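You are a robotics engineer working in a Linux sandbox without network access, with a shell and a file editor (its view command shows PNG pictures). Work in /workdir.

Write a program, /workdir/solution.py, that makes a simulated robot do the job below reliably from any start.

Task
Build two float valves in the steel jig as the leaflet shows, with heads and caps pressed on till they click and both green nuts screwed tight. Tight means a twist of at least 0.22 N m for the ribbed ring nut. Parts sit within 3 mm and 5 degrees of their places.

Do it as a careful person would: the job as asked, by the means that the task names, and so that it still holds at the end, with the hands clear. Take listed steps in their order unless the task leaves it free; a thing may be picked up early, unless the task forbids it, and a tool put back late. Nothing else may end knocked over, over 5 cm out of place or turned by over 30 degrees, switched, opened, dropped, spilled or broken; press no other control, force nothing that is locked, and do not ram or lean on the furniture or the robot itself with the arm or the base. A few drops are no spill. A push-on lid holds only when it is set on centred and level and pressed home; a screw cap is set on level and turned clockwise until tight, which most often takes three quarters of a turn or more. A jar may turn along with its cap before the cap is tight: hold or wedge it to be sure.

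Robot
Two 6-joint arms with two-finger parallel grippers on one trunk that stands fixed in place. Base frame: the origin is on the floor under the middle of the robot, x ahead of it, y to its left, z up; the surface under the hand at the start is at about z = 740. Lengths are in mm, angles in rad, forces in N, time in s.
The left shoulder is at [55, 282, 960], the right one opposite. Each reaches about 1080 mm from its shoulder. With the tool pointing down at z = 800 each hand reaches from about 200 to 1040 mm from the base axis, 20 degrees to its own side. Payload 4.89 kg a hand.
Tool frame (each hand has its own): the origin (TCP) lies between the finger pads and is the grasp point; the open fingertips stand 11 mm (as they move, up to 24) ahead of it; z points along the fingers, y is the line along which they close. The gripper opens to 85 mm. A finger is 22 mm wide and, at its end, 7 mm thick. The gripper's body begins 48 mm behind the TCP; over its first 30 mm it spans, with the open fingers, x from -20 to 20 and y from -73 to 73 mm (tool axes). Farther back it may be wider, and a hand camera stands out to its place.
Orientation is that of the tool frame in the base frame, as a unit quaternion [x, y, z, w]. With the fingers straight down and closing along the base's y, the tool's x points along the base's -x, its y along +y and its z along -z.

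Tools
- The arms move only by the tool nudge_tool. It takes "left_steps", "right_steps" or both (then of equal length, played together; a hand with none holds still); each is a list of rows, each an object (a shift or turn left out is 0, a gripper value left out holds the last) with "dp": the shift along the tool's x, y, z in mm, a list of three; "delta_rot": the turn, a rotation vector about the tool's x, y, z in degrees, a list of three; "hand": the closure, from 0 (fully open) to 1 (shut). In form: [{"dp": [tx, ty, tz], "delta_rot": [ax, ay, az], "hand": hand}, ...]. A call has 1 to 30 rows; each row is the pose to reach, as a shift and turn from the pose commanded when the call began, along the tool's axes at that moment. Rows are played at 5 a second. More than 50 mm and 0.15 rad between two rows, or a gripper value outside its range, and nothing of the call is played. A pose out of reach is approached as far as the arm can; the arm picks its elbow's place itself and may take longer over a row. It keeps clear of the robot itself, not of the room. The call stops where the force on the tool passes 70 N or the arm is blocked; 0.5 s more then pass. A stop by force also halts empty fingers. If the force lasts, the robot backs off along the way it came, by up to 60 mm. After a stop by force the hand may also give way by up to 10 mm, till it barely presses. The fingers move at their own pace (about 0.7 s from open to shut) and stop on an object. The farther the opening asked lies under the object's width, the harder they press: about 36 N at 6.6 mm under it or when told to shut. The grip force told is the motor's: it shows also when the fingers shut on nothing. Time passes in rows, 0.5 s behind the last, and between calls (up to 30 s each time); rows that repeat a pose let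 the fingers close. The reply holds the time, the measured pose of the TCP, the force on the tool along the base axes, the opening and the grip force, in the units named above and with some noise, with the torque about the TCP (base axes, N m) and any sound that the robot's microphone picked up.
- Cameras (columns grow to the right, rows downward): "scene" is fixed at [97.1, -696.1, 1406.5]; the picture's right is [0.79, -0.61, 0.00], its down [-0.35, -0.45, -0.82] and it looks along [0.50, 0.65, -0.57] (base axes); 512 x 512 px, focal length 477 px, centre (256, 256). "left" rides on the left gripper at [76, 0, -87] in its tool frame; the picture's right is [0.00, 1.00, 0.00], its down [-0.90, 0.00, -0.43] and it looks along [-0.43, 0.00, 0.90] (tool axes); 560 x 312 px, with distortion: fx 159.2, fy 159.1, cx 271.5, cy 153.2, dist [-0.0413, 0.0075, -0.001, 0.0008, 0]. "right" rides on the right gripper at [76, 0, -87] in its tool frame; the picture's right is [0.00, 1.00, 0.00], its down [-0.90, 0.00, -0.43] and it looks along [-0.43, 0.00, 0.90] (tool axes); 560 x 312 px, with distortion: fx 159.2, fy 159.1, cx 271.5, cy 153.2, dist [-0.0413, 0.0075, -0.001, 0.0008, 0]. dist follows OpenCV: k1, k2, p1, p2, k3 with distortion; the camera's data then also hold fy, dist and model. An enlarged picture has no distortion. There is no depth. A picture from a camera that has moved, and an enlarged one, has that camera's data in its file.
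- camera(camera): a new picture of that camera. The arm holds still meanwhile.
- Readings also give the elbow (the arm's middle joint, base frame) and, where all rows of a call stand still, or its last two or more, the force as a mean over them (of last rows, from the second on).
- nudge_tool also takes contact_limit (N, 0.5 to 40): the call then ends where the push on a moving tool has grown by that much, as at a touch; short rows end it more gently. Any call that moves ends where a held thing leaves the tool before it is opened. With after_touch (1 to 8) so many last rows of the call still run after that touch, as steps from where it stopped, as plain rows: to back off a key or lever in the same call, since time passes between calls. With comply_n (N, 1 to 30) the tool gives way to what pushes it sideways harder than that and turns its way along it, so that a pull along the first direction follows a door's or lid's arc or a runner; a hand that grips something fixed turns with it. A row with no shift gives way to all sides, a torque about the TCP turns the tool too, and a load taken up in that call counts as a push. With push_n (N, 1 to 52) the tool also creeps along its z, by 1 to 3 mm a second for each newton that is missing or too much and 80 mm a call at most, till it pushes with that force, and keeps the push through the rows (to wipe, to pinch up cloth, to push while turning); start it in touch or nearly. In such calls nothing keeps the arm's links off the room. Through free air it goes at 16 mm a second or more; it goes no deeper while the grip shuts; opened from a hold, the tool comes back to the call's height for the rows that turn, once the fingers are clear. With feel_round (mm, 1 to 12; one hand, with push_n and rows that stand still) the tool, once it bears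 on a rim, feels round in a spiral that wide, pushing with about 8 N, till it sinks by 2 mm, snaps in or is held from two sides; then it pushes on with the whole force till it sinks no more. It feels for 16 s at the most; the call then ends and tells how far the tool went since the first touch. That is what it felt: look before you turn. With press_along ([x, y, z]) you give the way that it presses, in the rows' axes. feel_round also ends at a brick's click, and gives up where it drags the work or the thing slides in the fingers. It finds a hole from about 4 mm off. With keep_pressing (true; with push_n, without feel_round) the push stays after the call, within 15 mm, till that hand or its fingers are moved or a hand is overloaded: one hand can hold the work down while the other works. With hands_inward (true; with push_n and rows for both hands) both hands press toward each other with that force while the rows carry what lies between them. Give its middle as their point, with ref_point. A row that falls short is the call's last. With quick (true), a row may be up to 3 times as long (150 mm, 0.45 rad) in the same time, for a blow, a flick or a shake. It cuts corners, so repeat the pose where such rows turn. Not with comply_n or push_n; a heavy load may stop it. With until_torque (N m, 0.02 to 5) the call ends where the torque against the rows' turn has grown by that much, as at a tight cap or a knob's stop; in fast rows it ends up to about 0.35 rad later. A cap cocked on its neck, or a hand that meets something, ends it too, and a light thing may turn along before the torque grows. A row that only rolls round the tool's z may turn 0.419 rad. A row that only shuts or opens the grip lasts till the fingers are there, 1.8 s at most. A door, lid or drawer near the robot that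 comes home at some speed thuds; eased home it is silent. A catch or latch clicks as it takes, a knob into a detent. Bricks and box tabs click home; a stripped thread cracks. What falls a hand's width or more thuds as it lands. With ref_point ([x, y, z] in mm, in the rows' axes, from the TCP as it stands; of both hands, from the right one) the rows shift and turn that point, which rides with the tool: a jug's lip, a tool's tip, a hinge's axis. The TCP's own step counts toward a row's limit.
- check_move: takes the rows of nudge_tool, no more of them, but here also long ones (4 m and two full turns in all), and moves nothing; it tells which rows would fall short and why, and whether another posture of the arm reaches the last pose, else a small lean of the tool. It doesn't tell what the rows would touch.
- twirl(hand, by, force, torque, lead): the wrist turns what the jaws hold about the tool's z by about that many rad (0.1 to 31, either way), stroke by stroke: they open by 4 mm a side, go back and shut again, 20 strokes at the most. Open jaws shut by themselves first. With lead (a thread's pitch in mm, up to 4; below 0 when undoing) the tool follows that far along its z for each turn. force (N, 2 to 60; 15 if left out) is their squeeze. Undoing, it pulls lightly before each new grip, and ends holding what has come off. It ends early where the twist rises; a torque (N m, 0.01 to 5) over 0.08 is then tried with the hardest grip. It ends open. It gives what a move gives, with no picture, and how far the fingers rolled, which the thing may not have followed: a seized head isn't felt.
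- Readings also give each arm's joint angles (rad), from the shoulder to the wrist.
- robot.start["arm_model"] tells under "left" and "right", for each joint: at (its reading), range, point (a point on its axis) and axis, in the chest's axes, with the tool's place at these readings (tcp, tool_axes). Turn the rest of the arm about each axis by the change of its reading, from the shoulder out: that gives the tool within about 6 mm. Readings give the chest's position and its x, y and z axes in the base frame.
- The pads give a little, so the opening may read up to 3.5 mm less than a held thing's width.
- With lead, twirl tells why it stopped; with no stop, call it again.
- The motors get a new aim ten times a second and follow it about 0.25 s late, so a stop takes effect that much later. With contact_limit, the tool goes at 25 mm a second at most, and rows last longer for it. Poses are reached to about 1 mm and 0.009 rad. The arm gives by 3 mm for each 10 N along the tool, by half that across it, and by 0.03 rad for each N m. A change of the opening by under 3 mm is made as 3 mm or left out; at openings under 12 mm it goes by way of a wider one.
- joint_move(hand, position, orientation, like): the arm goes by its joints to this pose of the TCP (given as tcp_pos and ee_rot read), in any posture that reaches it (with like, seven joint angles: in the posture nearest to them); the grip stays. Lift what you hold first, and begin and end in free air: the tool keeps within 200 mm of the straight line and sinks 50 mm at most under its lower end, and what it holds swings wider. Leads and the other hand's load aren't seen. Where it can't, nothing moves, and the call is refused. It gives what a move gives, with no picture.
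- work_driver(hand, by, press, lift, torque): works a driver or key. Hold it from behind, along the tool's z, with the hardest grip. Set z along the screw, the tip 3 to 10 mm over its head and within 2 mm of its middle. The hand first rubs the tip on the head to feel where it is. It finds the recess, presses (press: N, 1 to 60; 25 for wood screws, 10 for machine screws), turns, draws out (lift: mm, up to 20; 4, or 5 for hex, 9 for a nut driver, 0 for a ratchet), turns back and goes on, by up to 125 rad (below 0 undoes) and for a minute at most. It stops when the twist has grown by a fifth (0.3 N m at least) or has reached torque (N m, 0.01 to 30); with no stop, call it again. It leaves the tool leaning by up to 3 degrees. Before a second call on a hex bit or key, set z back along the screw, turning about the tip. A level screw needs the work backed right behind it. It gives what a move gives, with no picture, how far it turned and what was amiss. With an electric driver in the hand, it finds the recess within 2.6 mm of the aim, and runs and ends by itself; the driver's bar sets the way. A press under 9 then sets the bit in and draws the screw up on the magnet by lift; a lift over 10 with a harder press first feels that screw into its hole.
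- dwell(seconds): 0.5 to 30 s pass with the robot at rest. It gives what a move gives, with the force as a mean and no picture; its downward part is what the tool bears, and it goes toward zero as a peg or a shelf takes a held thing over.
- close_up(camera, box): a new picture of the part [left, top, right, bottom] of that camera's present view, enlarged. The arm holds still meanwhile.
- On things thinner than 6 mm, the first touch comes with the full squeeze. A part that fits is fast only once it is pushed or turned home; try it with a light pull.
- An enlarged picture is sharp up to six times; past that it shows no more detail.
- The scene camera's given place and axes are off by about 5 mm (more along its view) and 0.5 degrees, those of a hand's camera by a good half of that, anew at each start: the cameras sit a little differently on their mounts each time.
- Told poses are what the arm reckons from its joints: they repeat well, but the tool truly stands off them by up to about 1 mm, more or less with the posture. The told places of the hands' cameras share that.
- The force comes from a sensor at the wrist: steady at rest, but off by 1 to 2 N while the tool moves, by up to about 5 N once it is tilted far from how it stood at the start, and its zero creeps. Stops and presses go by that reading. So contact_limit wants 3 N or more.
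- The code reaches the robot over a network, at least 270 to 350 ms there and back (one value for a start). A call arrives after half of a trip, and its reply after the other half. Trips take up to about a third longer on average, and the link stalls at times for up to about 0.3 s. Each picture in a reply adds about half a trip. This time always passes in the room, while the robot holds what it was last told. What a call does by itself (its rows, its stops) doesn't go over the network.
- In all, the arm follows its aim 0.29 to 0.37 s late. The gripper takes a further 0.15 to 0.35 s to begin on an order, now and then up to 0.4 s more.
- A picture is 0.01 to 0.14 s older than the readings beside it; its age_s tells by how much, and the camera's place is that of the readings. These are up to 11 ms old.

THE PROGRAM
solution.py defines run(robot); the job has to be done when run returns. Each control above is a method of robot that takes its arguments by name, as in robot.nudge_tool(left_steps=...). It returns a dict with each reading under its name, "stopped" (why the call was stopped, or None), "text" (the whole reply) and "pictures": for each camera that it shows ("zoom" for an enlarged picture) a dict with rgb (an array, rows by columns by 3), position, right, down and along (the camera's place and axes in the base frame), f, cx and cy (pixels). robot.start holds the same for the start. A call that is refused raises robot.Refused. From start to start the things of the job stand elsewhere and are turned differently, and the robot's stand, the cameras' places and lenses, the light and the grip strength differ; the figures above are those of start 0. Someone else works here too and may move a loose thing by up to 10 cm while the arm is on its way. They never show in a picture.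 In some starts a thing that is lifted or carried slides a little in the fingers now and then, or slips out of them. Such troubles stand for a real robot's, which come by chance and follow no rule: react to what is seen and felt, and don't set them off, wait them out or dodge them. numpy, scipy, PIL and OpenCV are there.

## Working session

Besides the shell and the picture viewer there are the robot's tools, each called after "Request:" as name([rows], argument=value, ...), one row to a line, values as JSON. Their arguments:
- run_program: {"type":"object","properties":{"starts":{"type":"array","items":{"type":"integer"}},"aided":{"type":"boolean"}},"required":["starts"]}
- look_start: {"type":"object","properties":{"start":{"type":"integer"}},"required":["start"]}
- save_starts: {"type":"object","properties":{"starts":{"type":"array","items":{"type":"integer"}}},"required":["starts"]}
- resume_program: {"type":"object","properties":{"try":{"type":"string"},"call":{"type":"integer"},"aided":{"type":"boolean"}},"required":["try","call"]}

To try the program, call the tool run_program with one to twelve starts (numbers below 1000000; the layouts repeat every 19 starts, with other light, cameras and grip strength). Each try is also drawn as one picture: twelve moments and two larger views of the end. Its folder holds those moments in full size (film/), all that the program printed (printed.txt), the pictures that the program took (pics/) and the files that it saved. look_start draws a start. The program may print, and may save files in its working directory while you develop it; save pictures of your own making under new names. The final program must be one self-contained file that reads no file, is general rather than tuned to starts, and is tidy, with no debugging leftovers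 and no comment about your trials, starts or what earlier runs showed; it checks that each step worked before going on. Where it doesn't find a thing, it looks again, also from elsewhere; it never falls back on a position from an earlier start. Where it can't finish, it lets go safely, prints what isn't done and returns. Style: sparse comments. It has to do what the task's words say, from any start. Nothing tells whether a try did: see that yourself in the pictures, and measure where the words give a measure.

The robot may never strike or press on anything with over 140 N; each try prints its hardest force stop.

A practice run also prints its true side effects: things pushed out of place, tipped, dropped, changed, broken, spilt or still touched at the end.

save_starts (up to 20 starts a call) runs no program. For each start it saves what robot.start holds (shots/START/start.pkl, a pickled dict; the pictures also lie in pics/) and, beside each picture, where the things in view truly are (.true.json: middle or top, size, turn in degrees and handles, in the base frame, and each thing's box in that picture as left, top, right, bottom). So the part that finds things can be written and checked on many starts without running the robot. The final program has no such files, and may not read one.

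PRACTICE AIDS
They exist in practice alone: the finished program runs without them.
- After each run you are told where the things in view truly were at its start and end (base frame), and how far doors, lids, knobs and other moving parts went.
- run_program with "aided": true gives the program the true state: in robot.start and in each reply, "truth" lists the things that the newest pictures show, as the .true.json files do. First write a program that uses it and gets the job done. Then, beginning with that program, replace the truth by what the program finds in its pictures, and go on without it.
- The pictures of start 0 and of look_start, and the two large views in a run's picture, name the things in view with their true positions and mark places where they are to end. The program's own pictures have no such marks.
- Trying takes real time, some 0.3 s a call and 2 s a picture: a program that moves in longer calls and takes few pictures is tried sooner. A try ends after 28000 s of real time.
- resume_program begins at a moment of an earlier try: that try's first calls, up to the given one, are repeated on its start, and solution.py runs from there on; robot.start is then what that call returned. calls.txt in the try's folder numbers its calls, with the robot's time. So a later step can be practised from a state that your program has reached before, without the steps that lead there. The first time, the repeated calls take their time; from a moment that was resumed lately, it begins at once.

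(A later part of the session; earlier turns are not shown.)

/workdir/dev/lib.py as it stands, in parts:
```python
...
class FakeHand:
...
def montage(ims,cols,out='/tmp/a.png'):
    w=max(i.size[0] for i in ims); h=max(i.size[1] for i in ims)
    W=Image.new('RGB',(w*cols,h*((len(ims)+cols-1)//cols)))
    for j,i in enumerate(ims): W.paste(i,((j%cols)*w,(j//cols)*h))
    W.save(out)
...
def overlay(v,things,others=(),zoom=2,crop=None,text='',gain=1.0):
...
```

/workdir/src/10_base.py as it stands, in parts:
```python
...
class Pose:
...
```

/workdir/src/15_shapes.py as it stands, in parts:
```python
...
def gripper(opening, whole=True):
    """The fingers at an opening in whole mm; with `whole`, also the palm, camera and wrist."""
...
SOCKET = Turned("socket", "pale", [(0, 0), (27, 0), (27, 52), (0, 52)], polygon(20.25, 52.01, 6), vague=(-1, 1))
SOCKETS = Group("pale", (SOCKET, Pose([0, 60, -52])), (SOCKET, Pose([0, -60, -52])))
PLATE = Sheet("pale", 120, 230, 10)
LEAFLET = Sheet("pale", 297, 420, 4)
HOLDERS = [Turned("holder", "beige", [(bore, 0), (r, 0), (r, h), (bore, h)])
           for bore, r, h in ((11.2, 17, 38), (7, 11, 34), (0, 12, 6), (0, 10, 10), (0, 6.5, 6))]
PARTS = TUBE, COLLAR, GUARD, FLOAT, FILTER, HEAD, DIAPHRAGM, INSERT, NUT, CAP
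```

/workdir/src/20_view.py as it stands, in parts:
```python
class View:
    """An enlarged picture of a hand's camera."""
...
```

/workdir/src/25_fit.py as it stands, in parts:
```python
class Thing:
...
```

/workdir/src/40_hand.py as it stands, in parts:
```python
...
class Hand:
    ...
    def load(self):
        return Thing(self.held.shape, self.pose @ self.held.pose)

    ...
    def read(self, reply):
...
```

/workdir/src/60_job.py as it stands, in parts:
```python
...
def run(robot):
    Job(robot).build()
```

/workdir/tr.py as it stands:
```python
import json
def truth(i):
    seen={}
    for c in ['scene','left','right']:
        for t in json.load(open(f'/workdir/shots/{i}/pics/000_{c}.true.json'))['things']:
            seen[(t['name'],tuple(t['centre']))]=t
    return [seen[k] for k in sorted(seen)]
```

Request:
run_program(starts=[13,17])

```text
start 13: the program ran to its end; ended at 2103 s after 1127 calls; force stops 0; side effects: none; picture: runs/024_start13/film.png
truly, at the start (base frame, mm): riser tube middle [806.0, 358.0, 831.0], turned -142.0 degrees; height collar middle [696.0, 260.0, 758.0], turned 84.0 degrees; float guard middle [864.0, 235.0, 764.0], turned 162.0 degrees; ring float middle [821.0, 96.0, 769.0], turned 72.0 degrees; inlet filter middle [791.0, 224.0, 768.0], turned -6.0 degrees; rubber diaphragm middle [583.0, 292.0, 747.0], turned 111.0 degrees; pilot insert middle [645.0, 266.0, 759.0], turned -90.0 degrees; riser tube middle [824.0, -192.0, 831.0], turned 48.0 degrees; height collar middle [740.0, -292.0, 758.0], turned -175.0 degrees; float guard middle [842.0, -304.0, 764.0], turned -122.0 degrees; ring float middle [806.0, -407.0, 771.0], turned 10.0 degrees; inlet filter middle [602.0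, -274.0, 768.0], turned -5.0 degrees; rubber diaphragm middle [627.0, -213.0, 759.0], turned -89.0 degrees; pilot insert middle [653.0, -274.0, 759.0], turned -25.0 degrees; spout head middle [730.0, 156.0, 772.0], turned -90.0 degrees; ribbed ring nut middle [705.0, 335.0, 754.0], turned 131.0 degrees
truly, at the end (base frame, mm): riser tube middle [710.0, 20.0, 842.0], turned -94.0 degrees; height collar middle [710.0, 20.0, 818.0], turned 74.0 degrees; float guard middle [711.0, 20.0, 848.0], turned -160.0 degrees; ring float middle [710.0, 20.0, 859.0], turned 70.0 degrees; inlet filter middle [710.0, 21.0, 917.0], turned -9.0 degrees; rubber diaphragm middle [710.0, 20.0, 959.0], turned 95.0 degrees; pilot insert middle [711.0, 20.0, 969.0], turned -102.0 degrees; riser tube middle [710.0, -100.0, 842.0], turned 87.0 degrees; height collar middle [710.0, -101.0, 818.0], turned -172.0 degrees; float guard middle [710.0, -101.0, 848.0], turned -121.0 degrees; ring float middle [710.0, -99.0, 859.0], turned 9.0 degrees; inlet filter middle [710.0, -100.0, 917.0], turned -11.0 degrees; rubber diaphragm middle [711.0, -100.0, 959.0], turned -90.0 degrees; pilot insert middle [711.0, -100.0, 969.0], turned -29.0 degrees; spout head middle [709.0, 13.0, 935.0], turned -102.0 degrees; ribbed ring nut middle [711.0, 20.0, 960.0], turned 106.0 degrees

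start 17: the program ran to its end; ended at 108 s after 80 calls; force stops 0; side effects: none; picture: runs/024_start17/film.png
truly, at the start (base frame, mm): riser tube middle [798.0, 543.0, 757.0], turned -178.0 degrees; height collar middle [691.0, 263.0, 758.0], turned -100.0 degrees; float guard middle [800.0, 310.0, 764.0], turned -53.0 degrees; ring float middle [778.0, 168.0, 771.0], turned -142.0 degrees; inlet filter middle [618.0, 175.0, 768.0], turned -101.0 degrees; rubber diaphragm middle [577.0, 412.0, 753.0], turned 59.0 degrees; pilot insert middle [668.0, 319.0, 759.0], turned 80.0 degrees; riser tube middle [813.0, -91.0, 757.0], turned -173.0 degrees; height collar middle [680.0, -260.0, 758.0], turned -90.0 degrees; float guard middle [797.0, -253.0, 764.0], turned -86.0 degrees; ring float middle [822.0, -372.0, 769.0], turned -42.0 degrees; inlet filter middle [615.0, -133.0, 762.0], turned -73.0 degrees; rubber diaphragm middle [618.0, -388.0, 753.0], turned 167.0 degrees; pilot insert middle [595.0, -234.0, 759.0], turned -90.0 degrees; spout head middle [692.0, 190.0, 765.0], turned 51.0 degrees; ribbed ring nut middle [670.0, 408.0, 754.0], turned 71.0 degrees
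truly, at the end (base frame, mm): riser tube middle [798.0, 543.0, 757.0], turned -178.0 degrees; height collar middle [691.0, 263.0, 758.0], turned -100.0 degrees; float guard middle [800.0, 310.0, 764.0], turned -53.0 degrees; ring float middle [778.0, 168.0, 771.0], turned -142.0 degrees; inlet filter middle [618.0, 175.0, 768.0], turned -101.0 degrees; rubber diaphragm middle [577.0, 412.0, 753.0], turned 59.0 degrees; pilot insert middle [668.0, 319.0, 759.0], turned 80.0 degrees; riser tube middle [813.0, -91.0, 757.0], turned -173.0 degrees; height collar middle [680.0, -260.0, 758.0], turned -90.0 degrees; float guard middle [797.0, -253.0, 764.0], turned -86.0 degrees; ring float middle [822.0, -372.0, 769.0], turned -42.0 degrees; inlet filter middle [615.0, -133.0, 762.0], turned -73.0 degrees; rubber diaphragm middle [618.0, -388.0, 753.0], turned 167.0 degrees; pilot insert middle [595.0, -234.0, 759.0], turned -90.0 degrees; spout head middle [692.0, 190.0, 765.0], turned 51.0 degrees; ribbed ring nut middle [670.0, 408.0, 754.0], turned 71.0 degrees
ERR Trouble('the leaflet was not found')
```

```bash
cd /workdir; grep -v " way \|reply\|STATE" runs/024_start13/log.txt | cut -c1-190 | head -170
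```

```text
[21 24s] calibrated right 12 (array([710.6, -39.1, 801.2]), 0.6432476538382749) [-1.7 -1.1  2.5]
[42 52s] calibrated left 12 (array([710.2, -38.3, 800.6]), 0.6689577114877269) [-0.6  0.2  2.8]
[80 105s] rated [('diaphragm', array([583., 293., 746.]), 1, 0.98), ('diaphragm', array([ 627., -213.,  759.]), 5, 0.91), ('diaphragm', array([ 828., -651.,  763.]), 75, 0.65), ('float', arr
[80 105s] rated []
[80 105s] found [('filter', array([791., 225., 769.]), 0, 0.74), ('cap', array([645., 205., 756.]), 1, 0.73), ('nut', array([ 702., -204.,  755.]), 1, 0.68), ('nut', array([705., 335., 755.]
[86 138s]   fit 0 locate tube [ 824.  -191.6  831.3] tilt 0.15 support 0.79 latest 0.78
[86 138s] settled 0.15 746.27 0.79 0.79
[86 138s] grip right tube top 28 35 [ 824.1 -191.7  911.9] 2.41 0.0
[93 149s]   fit 1 take tube [ 824.1 -191.6  831.1] tilt 0.15 support 0.79 latest 0.74
[100 158s]   fit 2 hold tube [ 755.9 -124.8  910.4] tilt 0.17 support 0.67 latest 0.67
[100 158s] in hand [  0.9   0.  165.7] [  1.1   1.2 164.5] 0.49
[100 158s]   fit 3 mate socket [710.6 -99.8 773.9] tilt 0.07 support 0.55 latest 0.55
[100 158s] mate [711.1 -99.1 800. ] [710.6 -99.7 799.9]
[107 172s] set on tube right bottom [711.9 -99.3 764.2] seat 757 drop -2.0 [0.6 0.8 0.7]
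[108 174s] flats 764.08 5.3
[109 175s] flats 764.38 5.3
[110 176s] flats 764.58 5.4
[111 178s] flats 764.68 5.9
[112 179s] flats 764.58 5.3
[113 180s] flats 764.38 5.1
[114 182s] flats 763.98 4.9
[115 183s] flats 763.58 2.3
[117 186s] flats 763.48 5.6
[118 188s] flats 760.68 -0.9
[125 198s]   fit 4 inspect tube [710.5 -99.6 841.3] tilt 0.15 support 0.6 latest 0.58
[125 198s] inspect tube right [-0.1  0.2 -0.7] 0.15 0.6
[132 208s]   fit 5 locate tube [806.3 358.9 831.4] tilt 0.21 support 0.73 latest 0.72
[132 208s] settled 0.21 746.44 0.73 0.73
[132 208s] grip left tube top 28 35 [806.3 358.9 911.8] -1.16 0.0
[136 215s]   fit 6 take tube [806.4 359.  831.3] tilt 0.17 support 0.74 latest 0.74
[143 225s]   fit 7 hold tube [756.3  -3.9 909.3] tilt 0.45 support 0.72 latest 0.72
[143 225s] in hand [  0.6  -0.  165.7] [  0.3  -0.2 165.6] 0.21
[143 225s]   fit 8 mate socket [710.7  20.8 774.1] tilt 0.19 support 0.59 latest 0.59
[143 225s] mate [710.2  20.9 800. ] [710.6  20.8 800.1]
[150 238s] set on tube left bottom [711.8  20.2 762.7] seat 757 drop -2.0 [-0.1  0.3  0.8]
[151 240s] flats 762.63 3.1
[152 241s] flats 763.13 5.6
[153 243s] flats 763.53 5.0
[154 244s] flats 763.73 5.5
[155 245s] flats 763.83 6.8
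[156 247s] flats 763.83 6.2
[157 248s] flats 763.63 6.4
[158 249s] flats 763.33 4.2
[159 251s] flats 763.03 4.0
[160 252s] flats 762.53 3.4
[161 253s] flats 760.13 -1.0
[168 264s]   fit 9 inspect tube [710.3  21.3 842.1] tilt 0.18 support 0.62 latest 0.61
[168 264s] inspect tube left [-0.2  0.6  0.1] 0.18 0.62
[175 275s]   fit 10 locate collar [ 741.3 -291.4  758.1] tilt 1.41 support 0.66 latest 0.7
[175 275s] settled 1.41 746.13 0.66 0.64
[175 275s] grip right collar top 16 46.8 [ 741.3 -291.5  777. ] -1.7 0.0
[182 286s]   fit 11 take collar [ 741.1 -291.4  758.4] tilt 0.93 support 0.68 latest 0.68
[189 296s]   fit 12 hold collar [ 755.5 -125.2  964.3] tilt 0.41 support 0.76 latest 0.76
[189 296s] in hand [ 0.5  0.  31.1] [ 0.6 -0.3 31.1] 0.62
[189 296s]   fit 13 mate tube [710.4 -99.8 842. ] tilt 0.18 support 0.62 latest 0.61
[189 296s] mate [710.7 -99.8 927. ] [ 710.4 -100.   927. ]
[193 307s] set on collar right bottom [ 710.4 -100.3  849.7] seat 806 drop 44.0 [-0.3  0.1  0.7]
[199 315s]   fit 14 inspect collar [710.4 -98.7 817.3] tilt 0.65 support 0.65 latest 0.57
[199 315s] inspect collar right [-0.   1.3 -0.7] 0.65 0.65
[206 325s]   fit 15 locate collar [696.6 260.9 758.5] tilt 1.66 support 0.65 latest 0.59
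[206 325s] settled 1.66 746.47 0.65 0.61
[206 325s] grip left collar top 16 46.8 [697.1 261.1 777.4] 2.64 1.66
[213 336s]   fit 16 take collar [696.4 261.  758.8] tilt 1.43 support 0.65 latest 0.63
[220 346s]   fit 17 hold collar [753.6  -5.1 962.6] tilt 0.76 support 0.74 latest 0.74
[220 346s] in hand [-0.3 -0.  30.7] [-0.3  0.3 30.2] 0.91
[220 346s]   fit 18 mate tube [710.4  21.3 842. ] tilt 0.1 support 0.65 latest 0.66
[220 346s] mate [710.6  21.3 927. ] [710.5  21.4 927. ]
[227 362s] set on collar left bottom [710.2  21.9 851. ] seat 806 drop 45.0 [0.  0.1 0.2]
[233 370s]   fit 19 inspect collar [710.4  21.8 817.9] tilt 0.77 support 0.66 latest 0.66
[233 370s] inspect collar left [-0.1  0.4 -0.1] 0.77 0.66
[240 381s]   fit 20 locate guard [ 842.6 -304.   763.5] tilt 0.57 support 0.68 latest 0.83
[240 381s] settled 0.57 745.55 0.68 0.67
[240 381s] grip right guard top 18 70 [ 842.5 -304.   783.1] -0.33 0.0
[243 386s]   fit 21 take guard [ 842.5 -304.   763.8] tilt 0.33 support 0.7 latest 0.81
[250 396s]   fit 22 hold guard [ 755.6 -126.   970.9] tilt 0.14 support 0.74 latest 0.74
[250 396s] in hand [ 0.2 -0.  37.6] [ 0.2 -0.8 37.6] 0.11
[250 396s]   fit 23 mate tube [710.4 -99.8 842. ] tilt 0.26 support 0.55 latest 0.54
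[250 396s] mate [ 710.4 -100.   927. ] [ 710.6 -100.1  927. ]
[255 409s] set on guard right bottom [ 710.8 -101.1  842.2] seat 830 drop 13.0 [-0.1  0.1  0.6]
[261 417s]   fit 24 inspect guard [ 710.9 -100.4  847.9] tilt 0.86 support 0.47 latest 0.39
[261 417s] inspect guard right [ 0.3 -0.3 -0.1] 0.86 0.47
[268 428s]   fit 25 locate guard [862.7 236.6 763.6] tilt 26.06 support 0.05 latest 0.06
[268 428s] TROUBLE the guard has gone from its place
[278 441s] rated [('guard', array([927., 209., 759.]), 1, 1.04)]
[278 441s] rated []
[278 441s] found [('guard', array([927., 209., 759.]), 1, 0.77)]
[284 450s]   fit 26 locate guard [927.6 209.2 758.1] tilt 0.65 support 0.74 latest 0.69
[284 450s] settled 0.65 740.07 0.74 0.73
[284 450s] grip left guard top 18 70 [927.6 209.2 777.4] -46.84 0.0
[288 457s]   fit 27 take guard [927.7 209.3 758.1] tilt 0.5 support 0.71 latest 0.64
[295 466s]   fit 28 hold guard [755.8  -3.2 971.8] tilt 0.38 support 0.69 latest 0.69
[295 466s] in hand [ 0.4  0.  37.4] [ 0.5  0.7 37.2] 0.18
[295 466s]   fit 29 mate tube [710.2  21.3 842. ] tilt 0.16 support 0.59 latest 0.57
[295 466s] mate [710.5  21.4 927. ] [710.4  21.5 927. ]
[302 482s] set on guard left bottom [710.1  21.  844.1] seat 830 drop 14.0 [-0.2  0.2  0. ]
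[308 490s]   fit 30 inspect guard [710.9  20.9 847. ] tilt 0.77 support 0.58 latest 0.57
[308 490s] inspect guard left [ 0.5 -0.6 -1. ] 0.77 0.58
[315 501s]   fit 31 locate float [ 807.  -407.   770.9] tilt 0.16 support 0.72 latest 0.78
[315 501s] settled 0.16 745.92 0.72 0.71
[315 501s] grip right float top 16 61.6 [ 807.  -407.   800.9] 1.14 0.0
[319 508s]   fit 32 take float [ 807.1 -407.1  770.8] tilt 0.17 support 0.7 latest 0.68
[326 518s]   fit 33 hold float [ 754.7 -125.9  978.6] tilt 0.26 support 0.75 latest 0.75
[326 518s] in hand [-0.3 -0.  55.3] [-0.3 -0.2 55.4] 0.16
[326 518s]   fit 34 mate tube [710.6 -99.6 842. ] tilt 0.23 support 0.57 latest 0.55
[326 518s] mate [ 710.6 -100.1  927. ] [710.6 -99.9 927. ]
[333 534s] set on float right bottom [710.5 -98.8 833.6] seat 833.5 drop -1.0 [-0.1 -0.5  4.6]
[339 543s]   fit 35 inspect float [711.6 -97.7 858.3] tilt 5.44 support 0.5 latest 0.53
[339 543s] inspect float right [ 1.   2.2 -0.2] 5.44 0.5
[346 553s]   fit 36 locate float [822.4  97.6 768.6] tilt 10.96 support 0.5 latest 0.39
[346 553s] TROUBLE the float has gone from its place
[356 567s] rated [('float', array([822.,  97., 769.]), 11, 0.99)]
[356 567s] rated []
[356 567s] found [('float', array([822.,  97., 769.]), 11, 0.71)]
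[362 575s]   fit 37 locate float [822.2  97.5 768.7] tilt 10.93 support 0.7 latest 0.64
[362 575s] settled 10.93 744.18 0.7 0.3
[362 575s] grip left float top 16 61.6 [822.3  91.8 798.2] -0.69 10.93
[369 586s]   fit 38 take float [822.1  97.5 768.9] tilt 11.0 support 0.7 latest 0.65
[376 596s]   fit 39 hold float [756.3  -3.  976.1] tilt 0.39 support 0.69 latest 0.69
[376 596s] in hand [-0.7 -0.  54.6] [-1.2  0.5 54.5] 0.47
[376 596s]   fit 40 mate tube [710.3  20.8 841.9] tilt 0.18 support 0.67 latest 0.67
[376 596s] mate [710.4  21.5 927. ] [710.6  21.  926.9]
[383 612s] set on float left bottom [710.4  20.3 834. ] seat 833.5 drop 0.0 [-1.2 -0.2  1.4]
[389 620s]   fit 41 inspect float [712.1  20.5 858.5] tilt 3.77 support 0.52 latest 0.51
[389 620s] inspect float left [ 1.5 -0.5 -0. ] 3.77 0.52
[396 631s]   fit 42 locate filter [ 603.1 -273.6  768. ] tilt 0.45 support 0.67 latest 0.67
[396 631s] settled 0.45 745.96 0.67 0.66
[396 631s] grip right filter top 9 25.4 [ 603.1 -273.6  805.1] 1.6 0.0
[403 641s]   fit 43 take filter [ 603.1 -273.7  767.9] tilt 0.5 support 0.67 latest 0.61
[410 652s]   fit 44 hold filter [ 755.6 -125.7  972.4] tilt 0.2 support 0.75 latest 0.75
[410 652s] in hand [-0.8 -0.  59.3] [-1.2 -0.2 59.8] 0.39
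[410 652s]   fit 45 mate tube [710.5 -99.8 841.9] tilt 0.2 support 0.67 latest 0.57
[410 652s] mate [710.6 -99.9 927. ] [ 710.4 -100.   926.9]
[413 659s] set on filter right bottom [ 710.4 -100.4  894.7] seat 895 drop -2.0 [ 1.1 -0.2  3.7]
[419 666s]   fit 46 inspect filter [ 710.4 -100.7  917. ] tilt 1.25 support 0.67 latest 0.65
[419 666s] inspect filter right [-0.  -0.7 -0. ] 1.25 0.67
[426 676s]   fit 47 locate filter [791.5 224.9 768.7] tilt 0.07 support 0.7 latest 0.68
[426 676s] settled 0.07 746.65 0.7 0.71
[426 676s] grip left filter top 9 25.4 [791.6 224.9 805.5] -0.72 0.0
[431 684s]   fit 48 take filter [791.5 225.  768.4] tilt 0.07 support 0.68 latest 0.59
[438 694s]   fit 49 hold filter [756.9  -4.6 971.9] tilt 0.79 support 0.74 latest 0.74
[438 694s] in hand [ 0.6 -0.  59.2] [-0.1 -0.1 60.1] 0.98
[438 694s]   fit 50 mate tube [710.3  21.2 841.9] tilt 0.14 support 0.71 latest 0.58
[438 694s] mate [710.6  21.  926.9] [710.5  21.3 926.9]
[445 707s] set on filter left bottom [711.3  21.3 894.5] seat 895 drop -2.0 [-1.2  0.1  4.8]
[451 714s]   fit 51 inspect filter [711.6  21.3 916.8] tilt 0.97 support 0.75 latest 0.65
[451 714s] inspect filter left [ 1.2  0.  -0.2] 0.97 0.75
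[457 724s]   fit 52 locate head [730.7 163.9 771.3] tilt 0.66 support 0.74 latest 0.73
[457 724s] settled 0.66 745.29 0.74 0.73
[457 724s] grip left head top 13 53 [730.6 163.9 806.8] 0.15 0.0
[464 736s]   fit 53 take head [730.6 163.9 771.4] tilt 0.58 support 0.73 latest 0.7
[471 745s]   fit 54 hold head [755.8  -4.4 989.6] tilt 0.27 support 0.7 latest 0.7
[471 745s] in hand [ 0.1 -0.  61.2] [-0.1  0.  60.9] 0.44
[471 745s]   fit 55 mate tube [710.4  21.2 841.9] tilt 0.1 support 0.67 latest 0.66
[471 745s] mate [710.5  21.3 926.9] [710.6  21.2 926.9]
[475 754s] set on head left bottom [711.1  20.7 914.1] seat 909 drop -2.0 [-1.3 -0.2  0.8]
[482 766s]   fit 56 inspect head [710.7  21.1 934.4] tilt 1.09 support 0.69 latest 0.71
[482 766s] inspect head left [ 0.1 -0.1 -0.6] 1.09 0.69
[482 766s] spout -0.02
[489 777s]   fit 57 locate head [ 716.5 -376.3  771. ] tilt 0.35 support 0.71 latest 0.77
[489 777s] settled 0.35 745.0 0.71 0.71
[489 777s] grip right head top 13 53 [ 716.3 -376.3  806.6] 2.14 0.0
[496 788s]   fit 58 take head [ 716.4 -376.2  771.1] tilt 0.04 support 0.73 latest 0.77
[503 798s]   fit 59 hold head [ 753.9 -124.5  989.9] tilt 0.63 support 0.68 latest 0.68
[503 798s] in hand [ 0.  -0.  61.6] [-0.1 -0.6 61.3] 0.3
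[503 798s]   fit 60 mate tube [710.6 -99.4 841.9] tilt 0.26 support 0.63 latest 0.5
[503 798s] mate [ 710.4 -100.   926.9] [710.4 -99.8 926.9]
[510 812s] set on head right bottom [ 710.9 -100.   913.9] seat 909 drop -2.0 [-0.1  0.3  0.9]
[517 824s]   fit 61 inspect head [ 711.  -100.1  933.8] tilt 1.45 support 0.57 latest 0.49
[517 824s] inspect head right [ 0.6 -0.3 -1.2] 1.45 0.57
[517 824s] spout 89.69
```

```bash
cd /workdir && cat runs/024_start17/log.txt | cut -c1-150 | head -30
```

```text
[21 24s] calibrated right 12 (array([658.8,  10.3, 801.1]), 0.6320408972369181) [ 4.4 -1.2 -1.6]
[42 53s] calibrated left 12 (array([658.3,  10.5, 801.5]), 0.6401770199071756) [ 1.1  0.9 -1.7]
[42 53s] way right [array([ 589., -320., 1050.])]
[43 56s] way left [array([ 599.,  120., 1010.])]
[45 60s] way left [array([ 599.,  280., 1010.])]
[47 63s] way left [array([ 599.,  440., 1010.])]
[49 65s] way left [array([ 739.,  440., 1010.])]
[51 68s] way left [array([ 739.,  280., 1010.])]
[53 70s] way left [array([ 739.,  120., 1010.])]
[55 73s] way left [array([ 796.,  120., 1010.])]
[57 75s] way left [array([ 879.,  280., 1010.])]
[59 78s] way left [array([ 879.,  440., 1010.])]
[61 81s] way left [array([ 589.,  340., 1050.])]
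[62 84s] way right [array([ 599., -100., 1010.])]
[64 86s] way right [array([ 599., -260., 1010.])]
[66 89s] way right [array([ 599., -420., 1010.])]
[68 92s] way right [array([ 739., -420., 1010.])]
[70 94s] way right [array([ 739., -260., 1010.])]
[72 97s] way right [array([ 739., -100., 1010.])]
[74 99s] way right [array([ 796., -100., 1010.])]
[76 102s] way right [array([ 879., -260., 1010.])]
[78 104s] way right [array([ 879., -420., 1010.])]
[80 107s] Traceback (most recent call last):
  File "solution.py", line 1815, in run
    _run(robot)
    ~~~~^^^^^^^
  File "solution.py", line 1741, in run
    Job(robot).build()
    ~~~~~~~~~~~~~~~~^^
  File "solution.py", line 1701, in build
```

```bash
cd /workdir && grep -v " way \|STATE\|settled\|rated\|in hand\|] mate\|fit .* \(mate\|take\|hold\)" runs/024_start13/log.txt | awk -F'[[ ]' '$2>517' | cut -c1-210 | sed 's/stopped in row/row/; s/the force on the tool changed by as much as/F chg/' | head -150
```

```text
[523 832s]   fit 62 locate diaphragm [ 627.5 -212.9  757.9] tilt 0.61 support 0.64 latest 0.5
[523 832s] grip right diaphragm top 8 24.5 [ 627.6 -212.9  780.6] -2.5 0.0
[544 866s] set on diaphragm right bottom [710.2 -99.6 958.1] seat 952 drop 5.0 [ 0.1 -0.5  1.1]
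[550 874s]   fit 66 inspect diaphragm [710.3 -99.9 958.3] tilt 0.34 support 0.64 latest 0.54
[550 874s] inspect diaphragm right [-0.2  0.4 -0.5] 0.34 0.64
[557 885s]   fit 67 locate diaphragm [583.6 292.9 746.5] tilt 0.09 support 0.65 latest 0.66
[557 885s] grip left diaphragm top 8 24.5 [583.5 292.9 769.9] 1.59 0.0
[575 913s] set on diaphragm left bottom [710.6  21.2 956.9] seat 952 drop 5.0 [-0.9  0.2 -0.3]
[581 920s]   fit 71 inspect diaphragm [710.1  21.5 958.7] tilt 0.43 support 0.72 latest 0.63
[581 920s] inspect diaphragm left [-0.6  0.5 -0.2] 0.43 0.72
[588 931s]   fit 72 locate insert [ 654.  -274.2  759.4] tilt 0.06 support 0.71 latest 0.82
[588 931s] grip right insert top 16 35 [ 654.  -274.2  780.8] 1.31 0.0
[606 960s] set on insert right bottom [ 710.7 -100.3  955.3] seat 956 drop -2.0 [-0.5 -0.4  4.7]
[612 968s]   fit 76 inspect insert [ 710.2 -100.7  969.4] tilt 0.73 support 0.67 latest 0.64
[612 968s] inspect insert right [-0.1 -0.3 -0.1] 0.73 0.67
[619 978s]   fit 77 locate insert [645.5 266.8 760.1] tilt 0.14 support 0.74 latest 0.76
[619 978s] grip left insert top 16 35 [645.5 266.8 781.2] -0.46 0.0
[640 1011s] set on insert left bottom [709.9  21.  955.8] seat 956 drop -2.0 [-1.   0.3  4. ]
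[646 1018s]   fit 81 inspect insert [710.2  20.8 969.7] tilt 0.17 support 0.79 latest 0.77
[646 1018s] inspect insert left [-0.3 -0.3  0.2] 0.17 0.79
[652 1028s]   fit 82 locate nut [705.5 335.9 754.1] tilt 0.3 support 0.72 latest 0.73
[652 1028s] grip left nut top 13 62.4 [705.6 335.9 770. ] 0.64 0.0
[661 1043s]     reply left [705.6 336.4 815.7] F [-1.5  0.5 -0.1] open 37.5 row 5 (left hand): the held thing left the tool; the commanded pose is now the measured one 
[661 1043s] TROUBLE the nut slipped from the left hand
[671 1056s] found [('nut', array([709., 341., 755.]), 1, 0.74)]
[677 1065s]   fit 84 locate nut [709.2 341.2 753.9] tilt 0.39 support 0.75 latest 0.71
[677 1065s] grip left nut top 13 62.4 [709.2 341.2 769.8] -1.96 0.0
[694 1093s]     reply left [710.1  21.  981.8] F [-0.4  0.6  1.6] open 49.6 row 10 (left hand): F chg was asked; the commanded pose now l 
[694 1093s] set on nut left bottom [710.4  21.5 957.1] seat 952 drop -2.0 [-0.4  0.6  1.6]
[702 1154s] twirl 12.01 False [710.6  20.3 978.9]
[703 1203s]     reply left [710.3  19.6 977.8] F [-2.   1.2  0.4] open 73.5 the twist at the wrist rose to the torque asked for 
[703 1203s] twirl 6.93 True [710.3  19.6 977.8]
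[712 1218s]   fit 88 inspect nut [710.2  19.7 959.6] tilt 1.8 support 0.59 latest 0.47
[712 1218s] inspect nut left [ 0.1 -1.4 -0.4] 1.8 0.59
[712 1218s] spout 0.01
[719 1229s]   fit 89 locate nut [ 702.5 -205.   753.3] tilt 0.58 support 0.68 latest 0.71
[719 1229s] grip right nut top 13 62.4 [ 702.3 -205.1  769.5] 28.44 0.0
[739 1262s]     reply right [710.9 -99.4 981.2] F [ 0.  -0.3  0.6] open 49.6 row 10 (right hand): F chg was asked; the commanded pose now  
[739 1262s] set on nut right bottom [711.2 -99.9 957.3] seat 952 drop -2.0 [ 0.  -0.3  0.6]
[747 1333s] twirl 12.01 False [ 710.5 -100.3  978.4]
[748 1375s]     reply right [ 710.1 -100.6  976.1] F [ 0.5 -0.4 -0.3] open 73.5 the twist at the wrist rose to the torque asked for 
[748 1375s] twirl 6.93 True [ 710.1 -100.6  976.1]
[757 1392s]   fit 93 inspect nut [ 710.2 -100.   959.5] tilt 1.98 support 0.54 latest 0.55
[757 1392s] inspect nut right [ 0.   1.  -0.5] 1.98 0.54
[757 1392s] spout 89.99
[764 1403s]   fit 94 locate cap [645.6 204.9 754.8] tilt 1.75 support 0.61 latest 0.6
[764 1403s] grip left cap top 12 41.8 [645.7 204.8 773.9] 2.86 0.0
[783 1433s] set on cap left bottom [710.4  20.3 972.7] seat 971 drop -2.0 [-1.2  0.7  9.2]
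[784 1439s]     reply left [711.8  20.4 991.3] F [-1.5  1.1  3.9] open 28.8 row 25 (left hand): F chg was asked; the commanded pose now l snap
[790 1446s]   fit 98 inspect cap [711.4  20.8 979.5] tilt 0.84 support 0.56 latest 0.55
[790 1446s] inspect cap left [1.4 0.7 0.5] 0.84 0.56
[797 1457s]   fit 99 locate cap [ 643.9 -351.7  751.5] tilt 179.64 support 0.62 latest 0.64
[797 1457s] grip right cap bottom 12 41.8 [ 643.8 -351.8  770.9] 32.1 0.36
[814 1486s]   fit 102 locate cap [602.7  17.2 961.9] tilt 84.94 support 0.62 latest 0.48
[814 1486s] grip left cap side 9 41.8 [603.7  17.9 976.2] -154.88 5.15
[834 1528s]   fit 105 locate cap [598.3 -44.7 927.7] tilt 176.37 support 0.68 latest 0.73
[834 1528s] grip right cap bottom 12 41.8 [599.2 -45.5 947. ] 62.77 3.63
[853 1563s]   fit 108 locate cap [600.   17.8 960.4] tilt 86.77 support 0.64 latest 0.48
[853 1563s] grip left cap side 9 41.8 [600.8  18.1 974.8] -152.76 3.24
[870 1600s]   fit 111 locate cap [600.3 -44.9 927.7] tilt 176.67 support 0.67 latest 0.69
[870 1600s] grip right cap bottom 12 41.8 [601.  -45.8 947. ] 68.09 3.33
[889 1635s]   fit 114 locate cap [597.   16.2 959.8] tilt 84.83 support 0.61 latest 0.36
[890 1638s] TROUBLE the cap has gone from its place
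[898 1648s]   fit 116 locate cap [597.   16.4 960.1] tilt 86.3 support 0.56 latest 0.43
[898 1648s] grip left cap side 9 41.8 [598.   16.5 974.4] -154.34 3.93
[914 1684s]   fit 119 locate cap [595.9 -43.3 927.2] tilt 174.61 support 0.67 latest 0.7
[914 1684s] grip right cap bottom 12 41.8 [597.3 -44.3 946.5] 68.08 5.39
[933 1719s]   fit 122 locate cap [601.4  17.8 960.8] tilt 87.23 support 0.53 latest 0.46
[933 1719s] grip left cap side 9 41.8 [601.8  18.7 975.2] -155.84 3.83
[953 1760s]   fit 125 locate cap [601.3 -45.4 928.8] tilt 177.9 support 0.61 latest 0.68
[953 1760s] grip right cap bottom 12 41.8 [601.4 -46.1 948.2] 65.43 2.1
[972 1795s]   fit 128 locate cap [602.3  18.3 960.6] tilt 87.16 support 0.6 latest 0.55
[972 1795s] grip left cap side 9 41.8 [603.3  18.  975. ] -152.66 3.98
[991 1835s]   fit 131 locate cap [598.4 -45.1 926.8] tilt 175.73 support 0.68 latest 0.69
[991 1835s] grip right cap bottom 12 41.8 [599.6 -45.9 946.2] 64.44 4.27
[1010 1870s]   fit 134 locate cap [601.3  16.8 961. ] tilt 86.33 support 0.59 latest 0.46
[1010 1870s] grip left cap side 9 41.8 [601.6  18.3 975.3] -154.15 5.81
[1030 1912s]   fit 137 locate cap [601.3 -46.3 927.9] tilt 177.72 support 0.66 latest 0.69
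[1030 1912s] grip right cap bottom 12 41.8 [601.9 -46.8 947.2] 65.69 2.28
[1046 1942s]   fit 140 locate cap [601.1  18.4 960.9] tilt 87.72 support 0.66 latest 0.54
[1046 1942s] grip left cap side 9 41.8 [601.5  19.  975.2] -155.69 2.9
[1066 1984s]   fit 143 locate cap [600.3 -45.6 927.9] tilt 177.42 support 0.64 latest 0.71
[1066 1984s] grip right cap bottom 12 41.8 [601.  -46.1 947.3] 63.63 2.58
[1085 2018s]   fit 146 locate cap [602.3  17.8 961.3] tilt 86.98 support 0.56 latest 0.45
[1085 2018s] grip left cap side 9 41.8 [603.1  17.9 975.6] -154.0 3.24
[1101 2054s]   fit 149 locate cap [601.1 -45.7 930.9] tilt 4.18 support 0.66 latest 0.67
[1101 2054s] grip right cap top 12 41.8 [602.3 -46.5 950.3] 65.09 4.18
[1119 2087s] set on cap right bottom [ 710.7 -101.1  973.1] seat 971 drop -2.0 [-0.3 -0.3  7.5]
[1120 2092s]     reply right [ 711.  -100.3  991.9] F [0.6 0.5 3.3] open 28.5 row 23 (right hand): F chg was asked; the commanded pose now  snap
[1126 2100s]   fit 153 inspect cap [ 712.  -100.   978.9] tilt 1.19 support 0.56 latest 0.52
[1126 2100s] inspect cap right [ 1.9  1.1 -0.1] 1.19 0.56
[1127 2103s] END cpu 88.32
```

View /workdir/runs/024_start13/film.png

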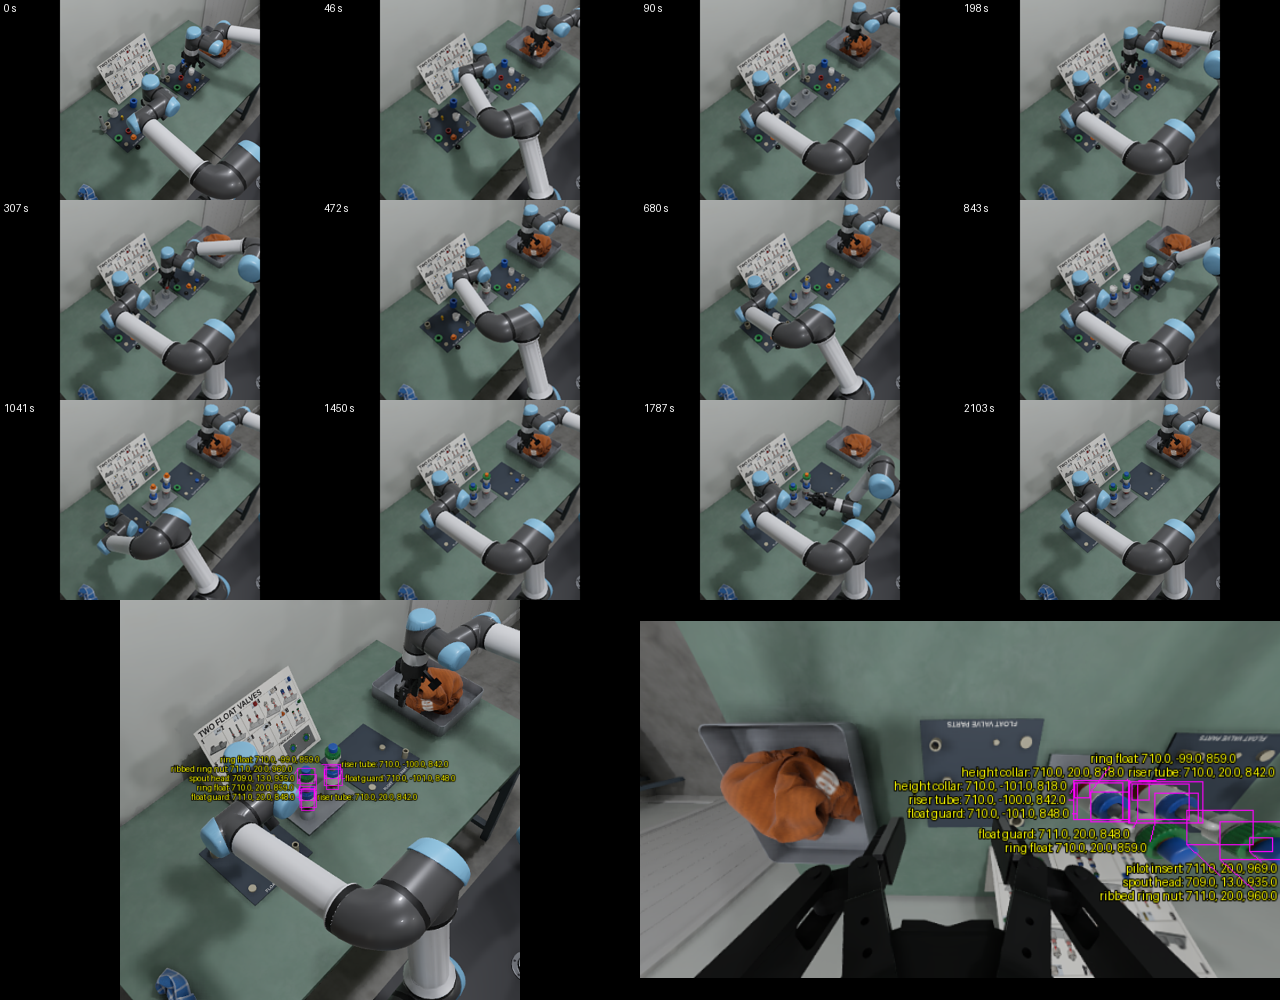

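```bash
cd /workdir
cat > dev/run.py <<'E'
exec(open('/workdir/dev/lib.py').read())
ALLSH={s.name:s for s in (*PARTS,SOCKET)}|{'plate':PLATE,'leaflet':LEAFLET,'sockets':SOCKETS}|{f'holder{i}':s for i,s in enumerate(HOLDERS)}
def unpack(t): return Thing(gripper(int(t[0][7:])) if t[0].startswith('gripper') else ALLSH[t[0]],Pose(t[1],t[2]))
class Run:
    def __init__(s,name):
        s.dir=glob.glob(f'/workdir/runs/{name}*')[0]; s.name=s.dir.split('/')[-1]; s.L=pickle.load(open(s.dir+'/log.pkl','rb')); s.fits=s.L['fits']
    def view(s,i):
        d=s.L['views'][i]; h=FakeHand(d['side']); h.mount=Pose(*d['mount']); h.balance=d['balance']; h.shift=d['shift']; h.opening=d['opening']
        v=View(dict(d['pic'],rgb=np.array(Image.open(f"{s.dir}/pics/{d['call']:03d}_zoom.png").convert('RGB'))),h); v.call=d['call']; return v
    def calls(s,a,b): return [s.view(i) for i,d in enumerate(s.L['views']) if a<=d['call']<=b]
    def fit(s,i):
        f=s.fits[i]; return unpack(f['thing']),[s.view(j) for j in f['views']],[unpack(o) for o in f['others']]
    def ids(s,tag=None,name=None): return [i for i,f in enumerate(s.fits) if tag in(None,f['tag']) and name in(None,f['thing'][0])]
    def tiles(s,i,plain=False,zoom=1):
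        t,V,O=s.fit(i); return [overlay(v,[] if plain else [t],O,zoom=zoom,text=f"{s.name} {i} {s.fits[i]['tag']} c{v.call}") for v in V]
    def show(s,ids,cols=4,**k): montage([x for i in ids for x in s.tiles(i,**k)],cols)
    def state(s,call=None):
        S=s.L['states']; return S[max(k for k in S if call is None or k<=call)]
E
cat > /tmp/t.py <<'E'
exec(open('/workdir/dev/run.py').read())
R=Run('024_start13')
print(R.view(60).size)
T=R.tiles(94,True)+R.tiles(99,True)+R.tiles(61)+R.tiles(56)+R.tiles(88,True)[:1]+R.tiles(93,True)[:1]+R.tiles(102,True)
montage(T,5)
E
python /tmp/t.py
```

```text
Traceback (most recent call last):
  File "/tmp/t.py", line 3, in <module>
    print(R.view(60).size)
          ~~~~~~^^^^
  File "<string>", line 9, in view
FileNotFoundError: [Errno 2] No such file or directory: '/workdir/runs/024_start13/pics/166_zoom.png'
```

View /tmp/a.png

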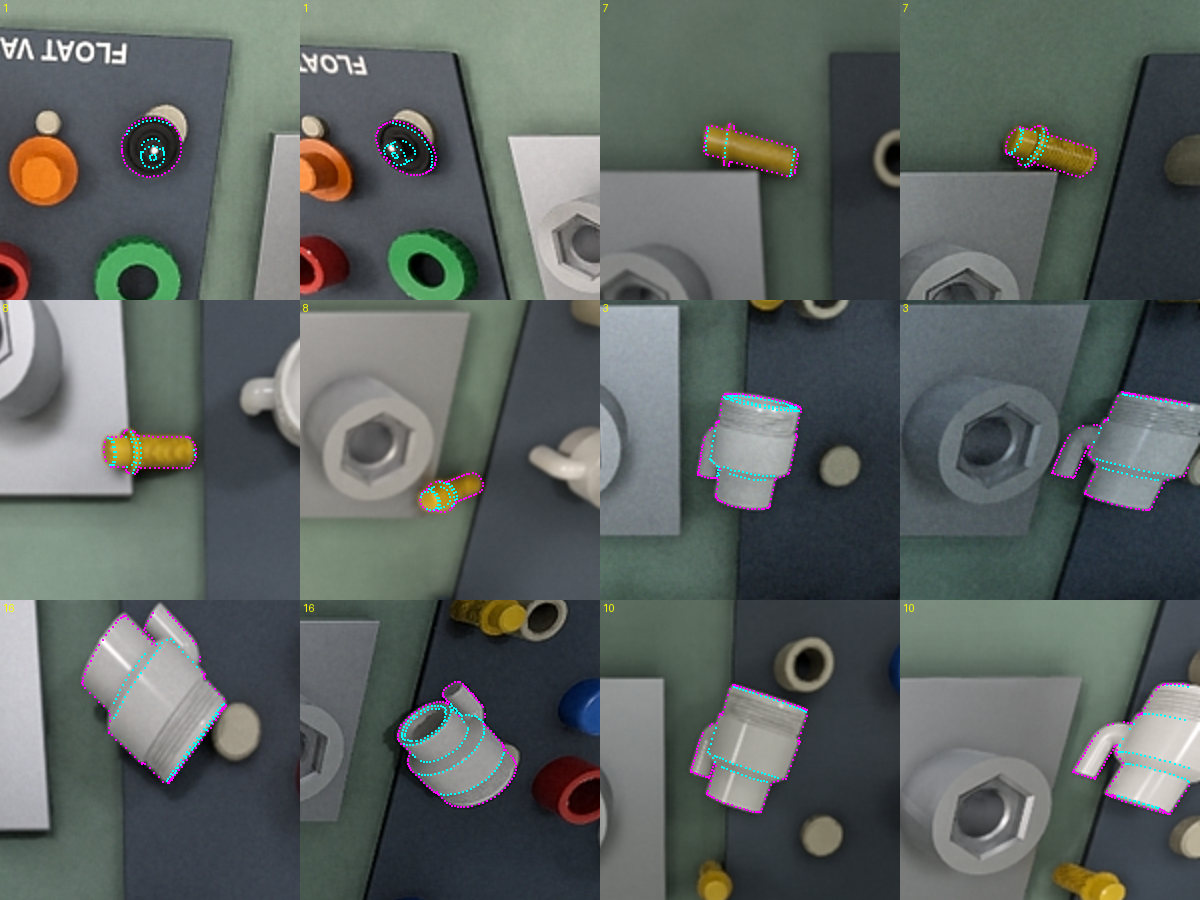

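```bash
cd /workdir && ls runs/024_start13/pics | grep png | tr '\n' ' '; du -sh runs/024_start13; ls runs/024_start13 runs/024_start13/film
```

```text
000_left.png 000_right.png 000_scene.png 003_zoom.png 006_zoom.png 007_zoom.png 009_zoom.png 010_zoom.png 013_zoom.png 014_zoom.png 016_zoom.png 017_zoom.png 020_zoom.png 021_zoom.png 024_zoom.png 025_zoom.png 029_zoom.png 032_zoom.png 033_zoom.png 035_zoom.png 036_zoom.png 039_zoom.png 040_zoom.png 042_zoom.png 043_zoom.png 046_zoom.png 047_zoom.png 050_zoom.png 051_zoom.png 055_zoom.png 057_zoom.png 060_zoom.png 062_zoom.png 065_zoom.png 067_zoom.png 069_zoom.png 072_zoom.png 074_zoom.png 079_zoom.png 081_zoom.png 084_zoom.png 086_zoom.png 089_zoom.png 091_zoom.png 093_zoom.png 096_zoom.png 098_zoom.png 1006_zoom.png 1012_zoom.png 1014_zoom.png 1016_zoom.png 1018_zoom.png 101_zoom.png 1025_zoom.png 1032_zoom.png 1034_zoom.png 1036_zoom.png 1038_zoom.png 103_zoom.png 1045_zoom.png 1051_zoom.png 1053_zoom.png 1055_zoom.png 1057_zoom.png 105_zoom.png 1064_zoom.png 1070_zoom.png 1072_zoom.png 1074_zoom.png 1076_zoom.png 1085_zoom.png 1091_zoom.png 1093_zoom.png 1095_zoom.png 1097_zoom.png 1101_zoom.png 1107_zoom.png 1109_zoom.png 1111_zoom.png 1113_zoom.png 1121_zoom.png 1127_zoom.png 1129_zoom.png 1132_zoom.png 1134_zoom.png 1141_zoom.png 1147_zoom.png 1149_zoom.png 114_zoom.png 1151_zoom.png 1153_zoom.png 1157_zoom.png 1163_zoom.png 1165_zoom.png 1167_zoom.png 1169_zoom.png 1174_zoom.png 1180_zoom.png 1182_zoom.png 1183_zoom.png 118_zoom.png 1193_zoom.png 1195_zoom.png 121_zoom.png 122_zoom.png 148_zoom.png 151_zoom.png 154_zoom.png 156_zoom.png 158_zoom.png 163_zoom.png 168_zoom.png 170_zoom.png 171_zoom.png 197_zoom.png 199_zoom.png 202_zoom.png 204_zoom.png 206_zoom.png 214_zoom.png 219_zoom.png 221_zoom.png 222_zoom.png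 231_zoom.png 233_zoom.png 236_zoom.png 239_zoom.png 241_zoom.png 248_zoom.png 253_zoom.png 255_zoom.png 256_zoom.png 268_zoom.png 270_zoom.png 273_zoom.png 275_zoom.png 278_zoom.png 281_zoom.png 285_zoom.png 287_zoom.png 288_zoom.png 298_zoom.png 300_zoom.png 304_zoom.png 306_zoom.png 308_zoom.png 310_zoom.png 312_zoom.png 314_zoom.png 316_zoom.png 318_zoom.png 320_zoom.png 323_zoom.png 325_zoom.png 329_zoom.png 333_zoom.png 335_zoom.png 336_zoom.png 348_zoom.png 350_zoom.png 353_zoom.png 356_zoom.png 358_zoom.png 362_zoom.png 366_zoom.png 368_zoom.png 369_zoom.png 381_zoom.png 383_zoom.png 386_zoom.png 388_zoom.png 391_zoom.png 393_zoom.png 395_zoom.png 397_zoom.png 399_zoom.png 401_zoom.png 403_zoom.png 405_zoom.png 407_zoom.png 415_zoom.png 419_zoom.png 421_zoom.png 422_zoom.png 434_zoom.png 436_zoom.png 439_zoom.png 441_zoom.png 443_zoom.png 450_zoom.png 455_zoom.png 457_zoom.png 458_zoom.png 465_zoom.png 467_zoom.png 470_zoom.png 472_zoom.png 474_zoom.png 480_zoom.png 484_zoom.png 486_zoom.png 487_zoom.png 498_zoom.png 500_zoom.png 503_zoom.png 505_zoom.png 507_zoom.png 514_zoom.png 518_zoom.png 520_zoom.png 521_zoom.png 531_zoom.png 533_zoom.png 536_zoom.png 538_zoom.png 540_zoom.png 547_zoom.png 551_zoom.png 553_zoom.png 555_zoom.png 567_zoom.png 569_zoom.png 571_zoom.png 573_zoom.png 575_zoom.png 583_zoom.png 587_zoom.png 589_zoom.png 590_zoom.png 601_zoom.png 603_zoom.png 606_zoom.png 608_zoom.png 610_zoom.png 618_zoom.png 622_zoom.png 624_zoom.png 625_zoom.png 633_zoom.png 635_zoom.png 638_zoom.png 640_zoom.png 642_zoom.png 647_zoom.png 651_zoom.png 653_zoom.png 654_zoom.png 665_zoom.png 667_zoom.png 670_zoom.png 672_zoom.png 674_zoom.png 682_zoom.png 686_zoom.png 688_zoom.png 689_zoom.png 700_zoom.png 702_zoom.png 704_zoom.png 706_zoom.png 708_zoom.png 715_zoom.png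 720_zoom.png 722_zoom.png 724_zoom.png 726_zoom.png 728_zoom.png 730_zoom.png 732_zoom.png 734_zoom.png 737_zoom.png 741_zoom.png 743_zoom.png 744_zoom.png 769_zoom.png 771_zoom.png 774_zoom.png 776_zoom.png 778_zoom.png 785_zoom.png 789_zoom.png 791_zoom.png 792_zoom.png 816_zoom.png 818_zoom.png 821_zoom.png 823_zoom.png 825_zoom.png 832_zoom.png 836_zoom.png 838_zoom.png 839_zoom.png 849_zoom.png 851_zoom.png 855_zoom.png 857_zoom.png 859_zoom.png 866_zoom.png 870_zoom.png 872_zoom.png 874_zoom.png 876_zoom.png 884_zoom.png 890_zoom.png 892_zoom.png 894_zoom.png 897_zoom.png 904_zoom.png 910_zoom.png 912_zoom.png 914_zoom.png 916_zoom.png 921_zoom.png 927_zoom.png 929_zoom.png 931_zoom.png 933_zoom.png 941_zoom.png 947_zoom.png 949_zoom.png 951_zoom.png 953_zoom.png 956_zoom.png 958_zoom.png 960_zoom.png 962_zoom.png 966_zoom.png 972_zoom.png 974_zoom.png 976_zoom.png 978_zoom.png 986_zoom.png 992_zoom.png 994_zoom.png 996_zoom.png 998_zoom.png 74M	runs/024_start13
runs/024_start13:
calls.txt
film
film.png
log.pkl
log.txt
pics
printed.txt
solution.py

runs/024_start13/film:
00_0s.png
01_46s.png
02_90s.png
03_198s.png
04_307s.png
05_472s.png
06_680s.png
07_843s.png
08_1041s.png
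09_1450s.png
10_1787s.png
11_2103s.png
```

```bash
cd /workdir && python - <<'E'
s=open('dev/run.py').read()
s=s.replace("s.fits=s.L['fits']","s.fits=s.L['fits']\n        s.pics=sorted(glob.glob(s.dir+'/pics/*_zoom.png'),key=lambda f:int(f.split('/')[-1].split('_')[0]))[-len(s.L['views']):]")
s=s.replace('''f"{s.dir}/pics/{d['call']:03d}_zoom.png"''',"s.pics[i]")
open('dev/run.py','w').write(s)
E
python /tmp/t.py
```

```text
[560 312]
```

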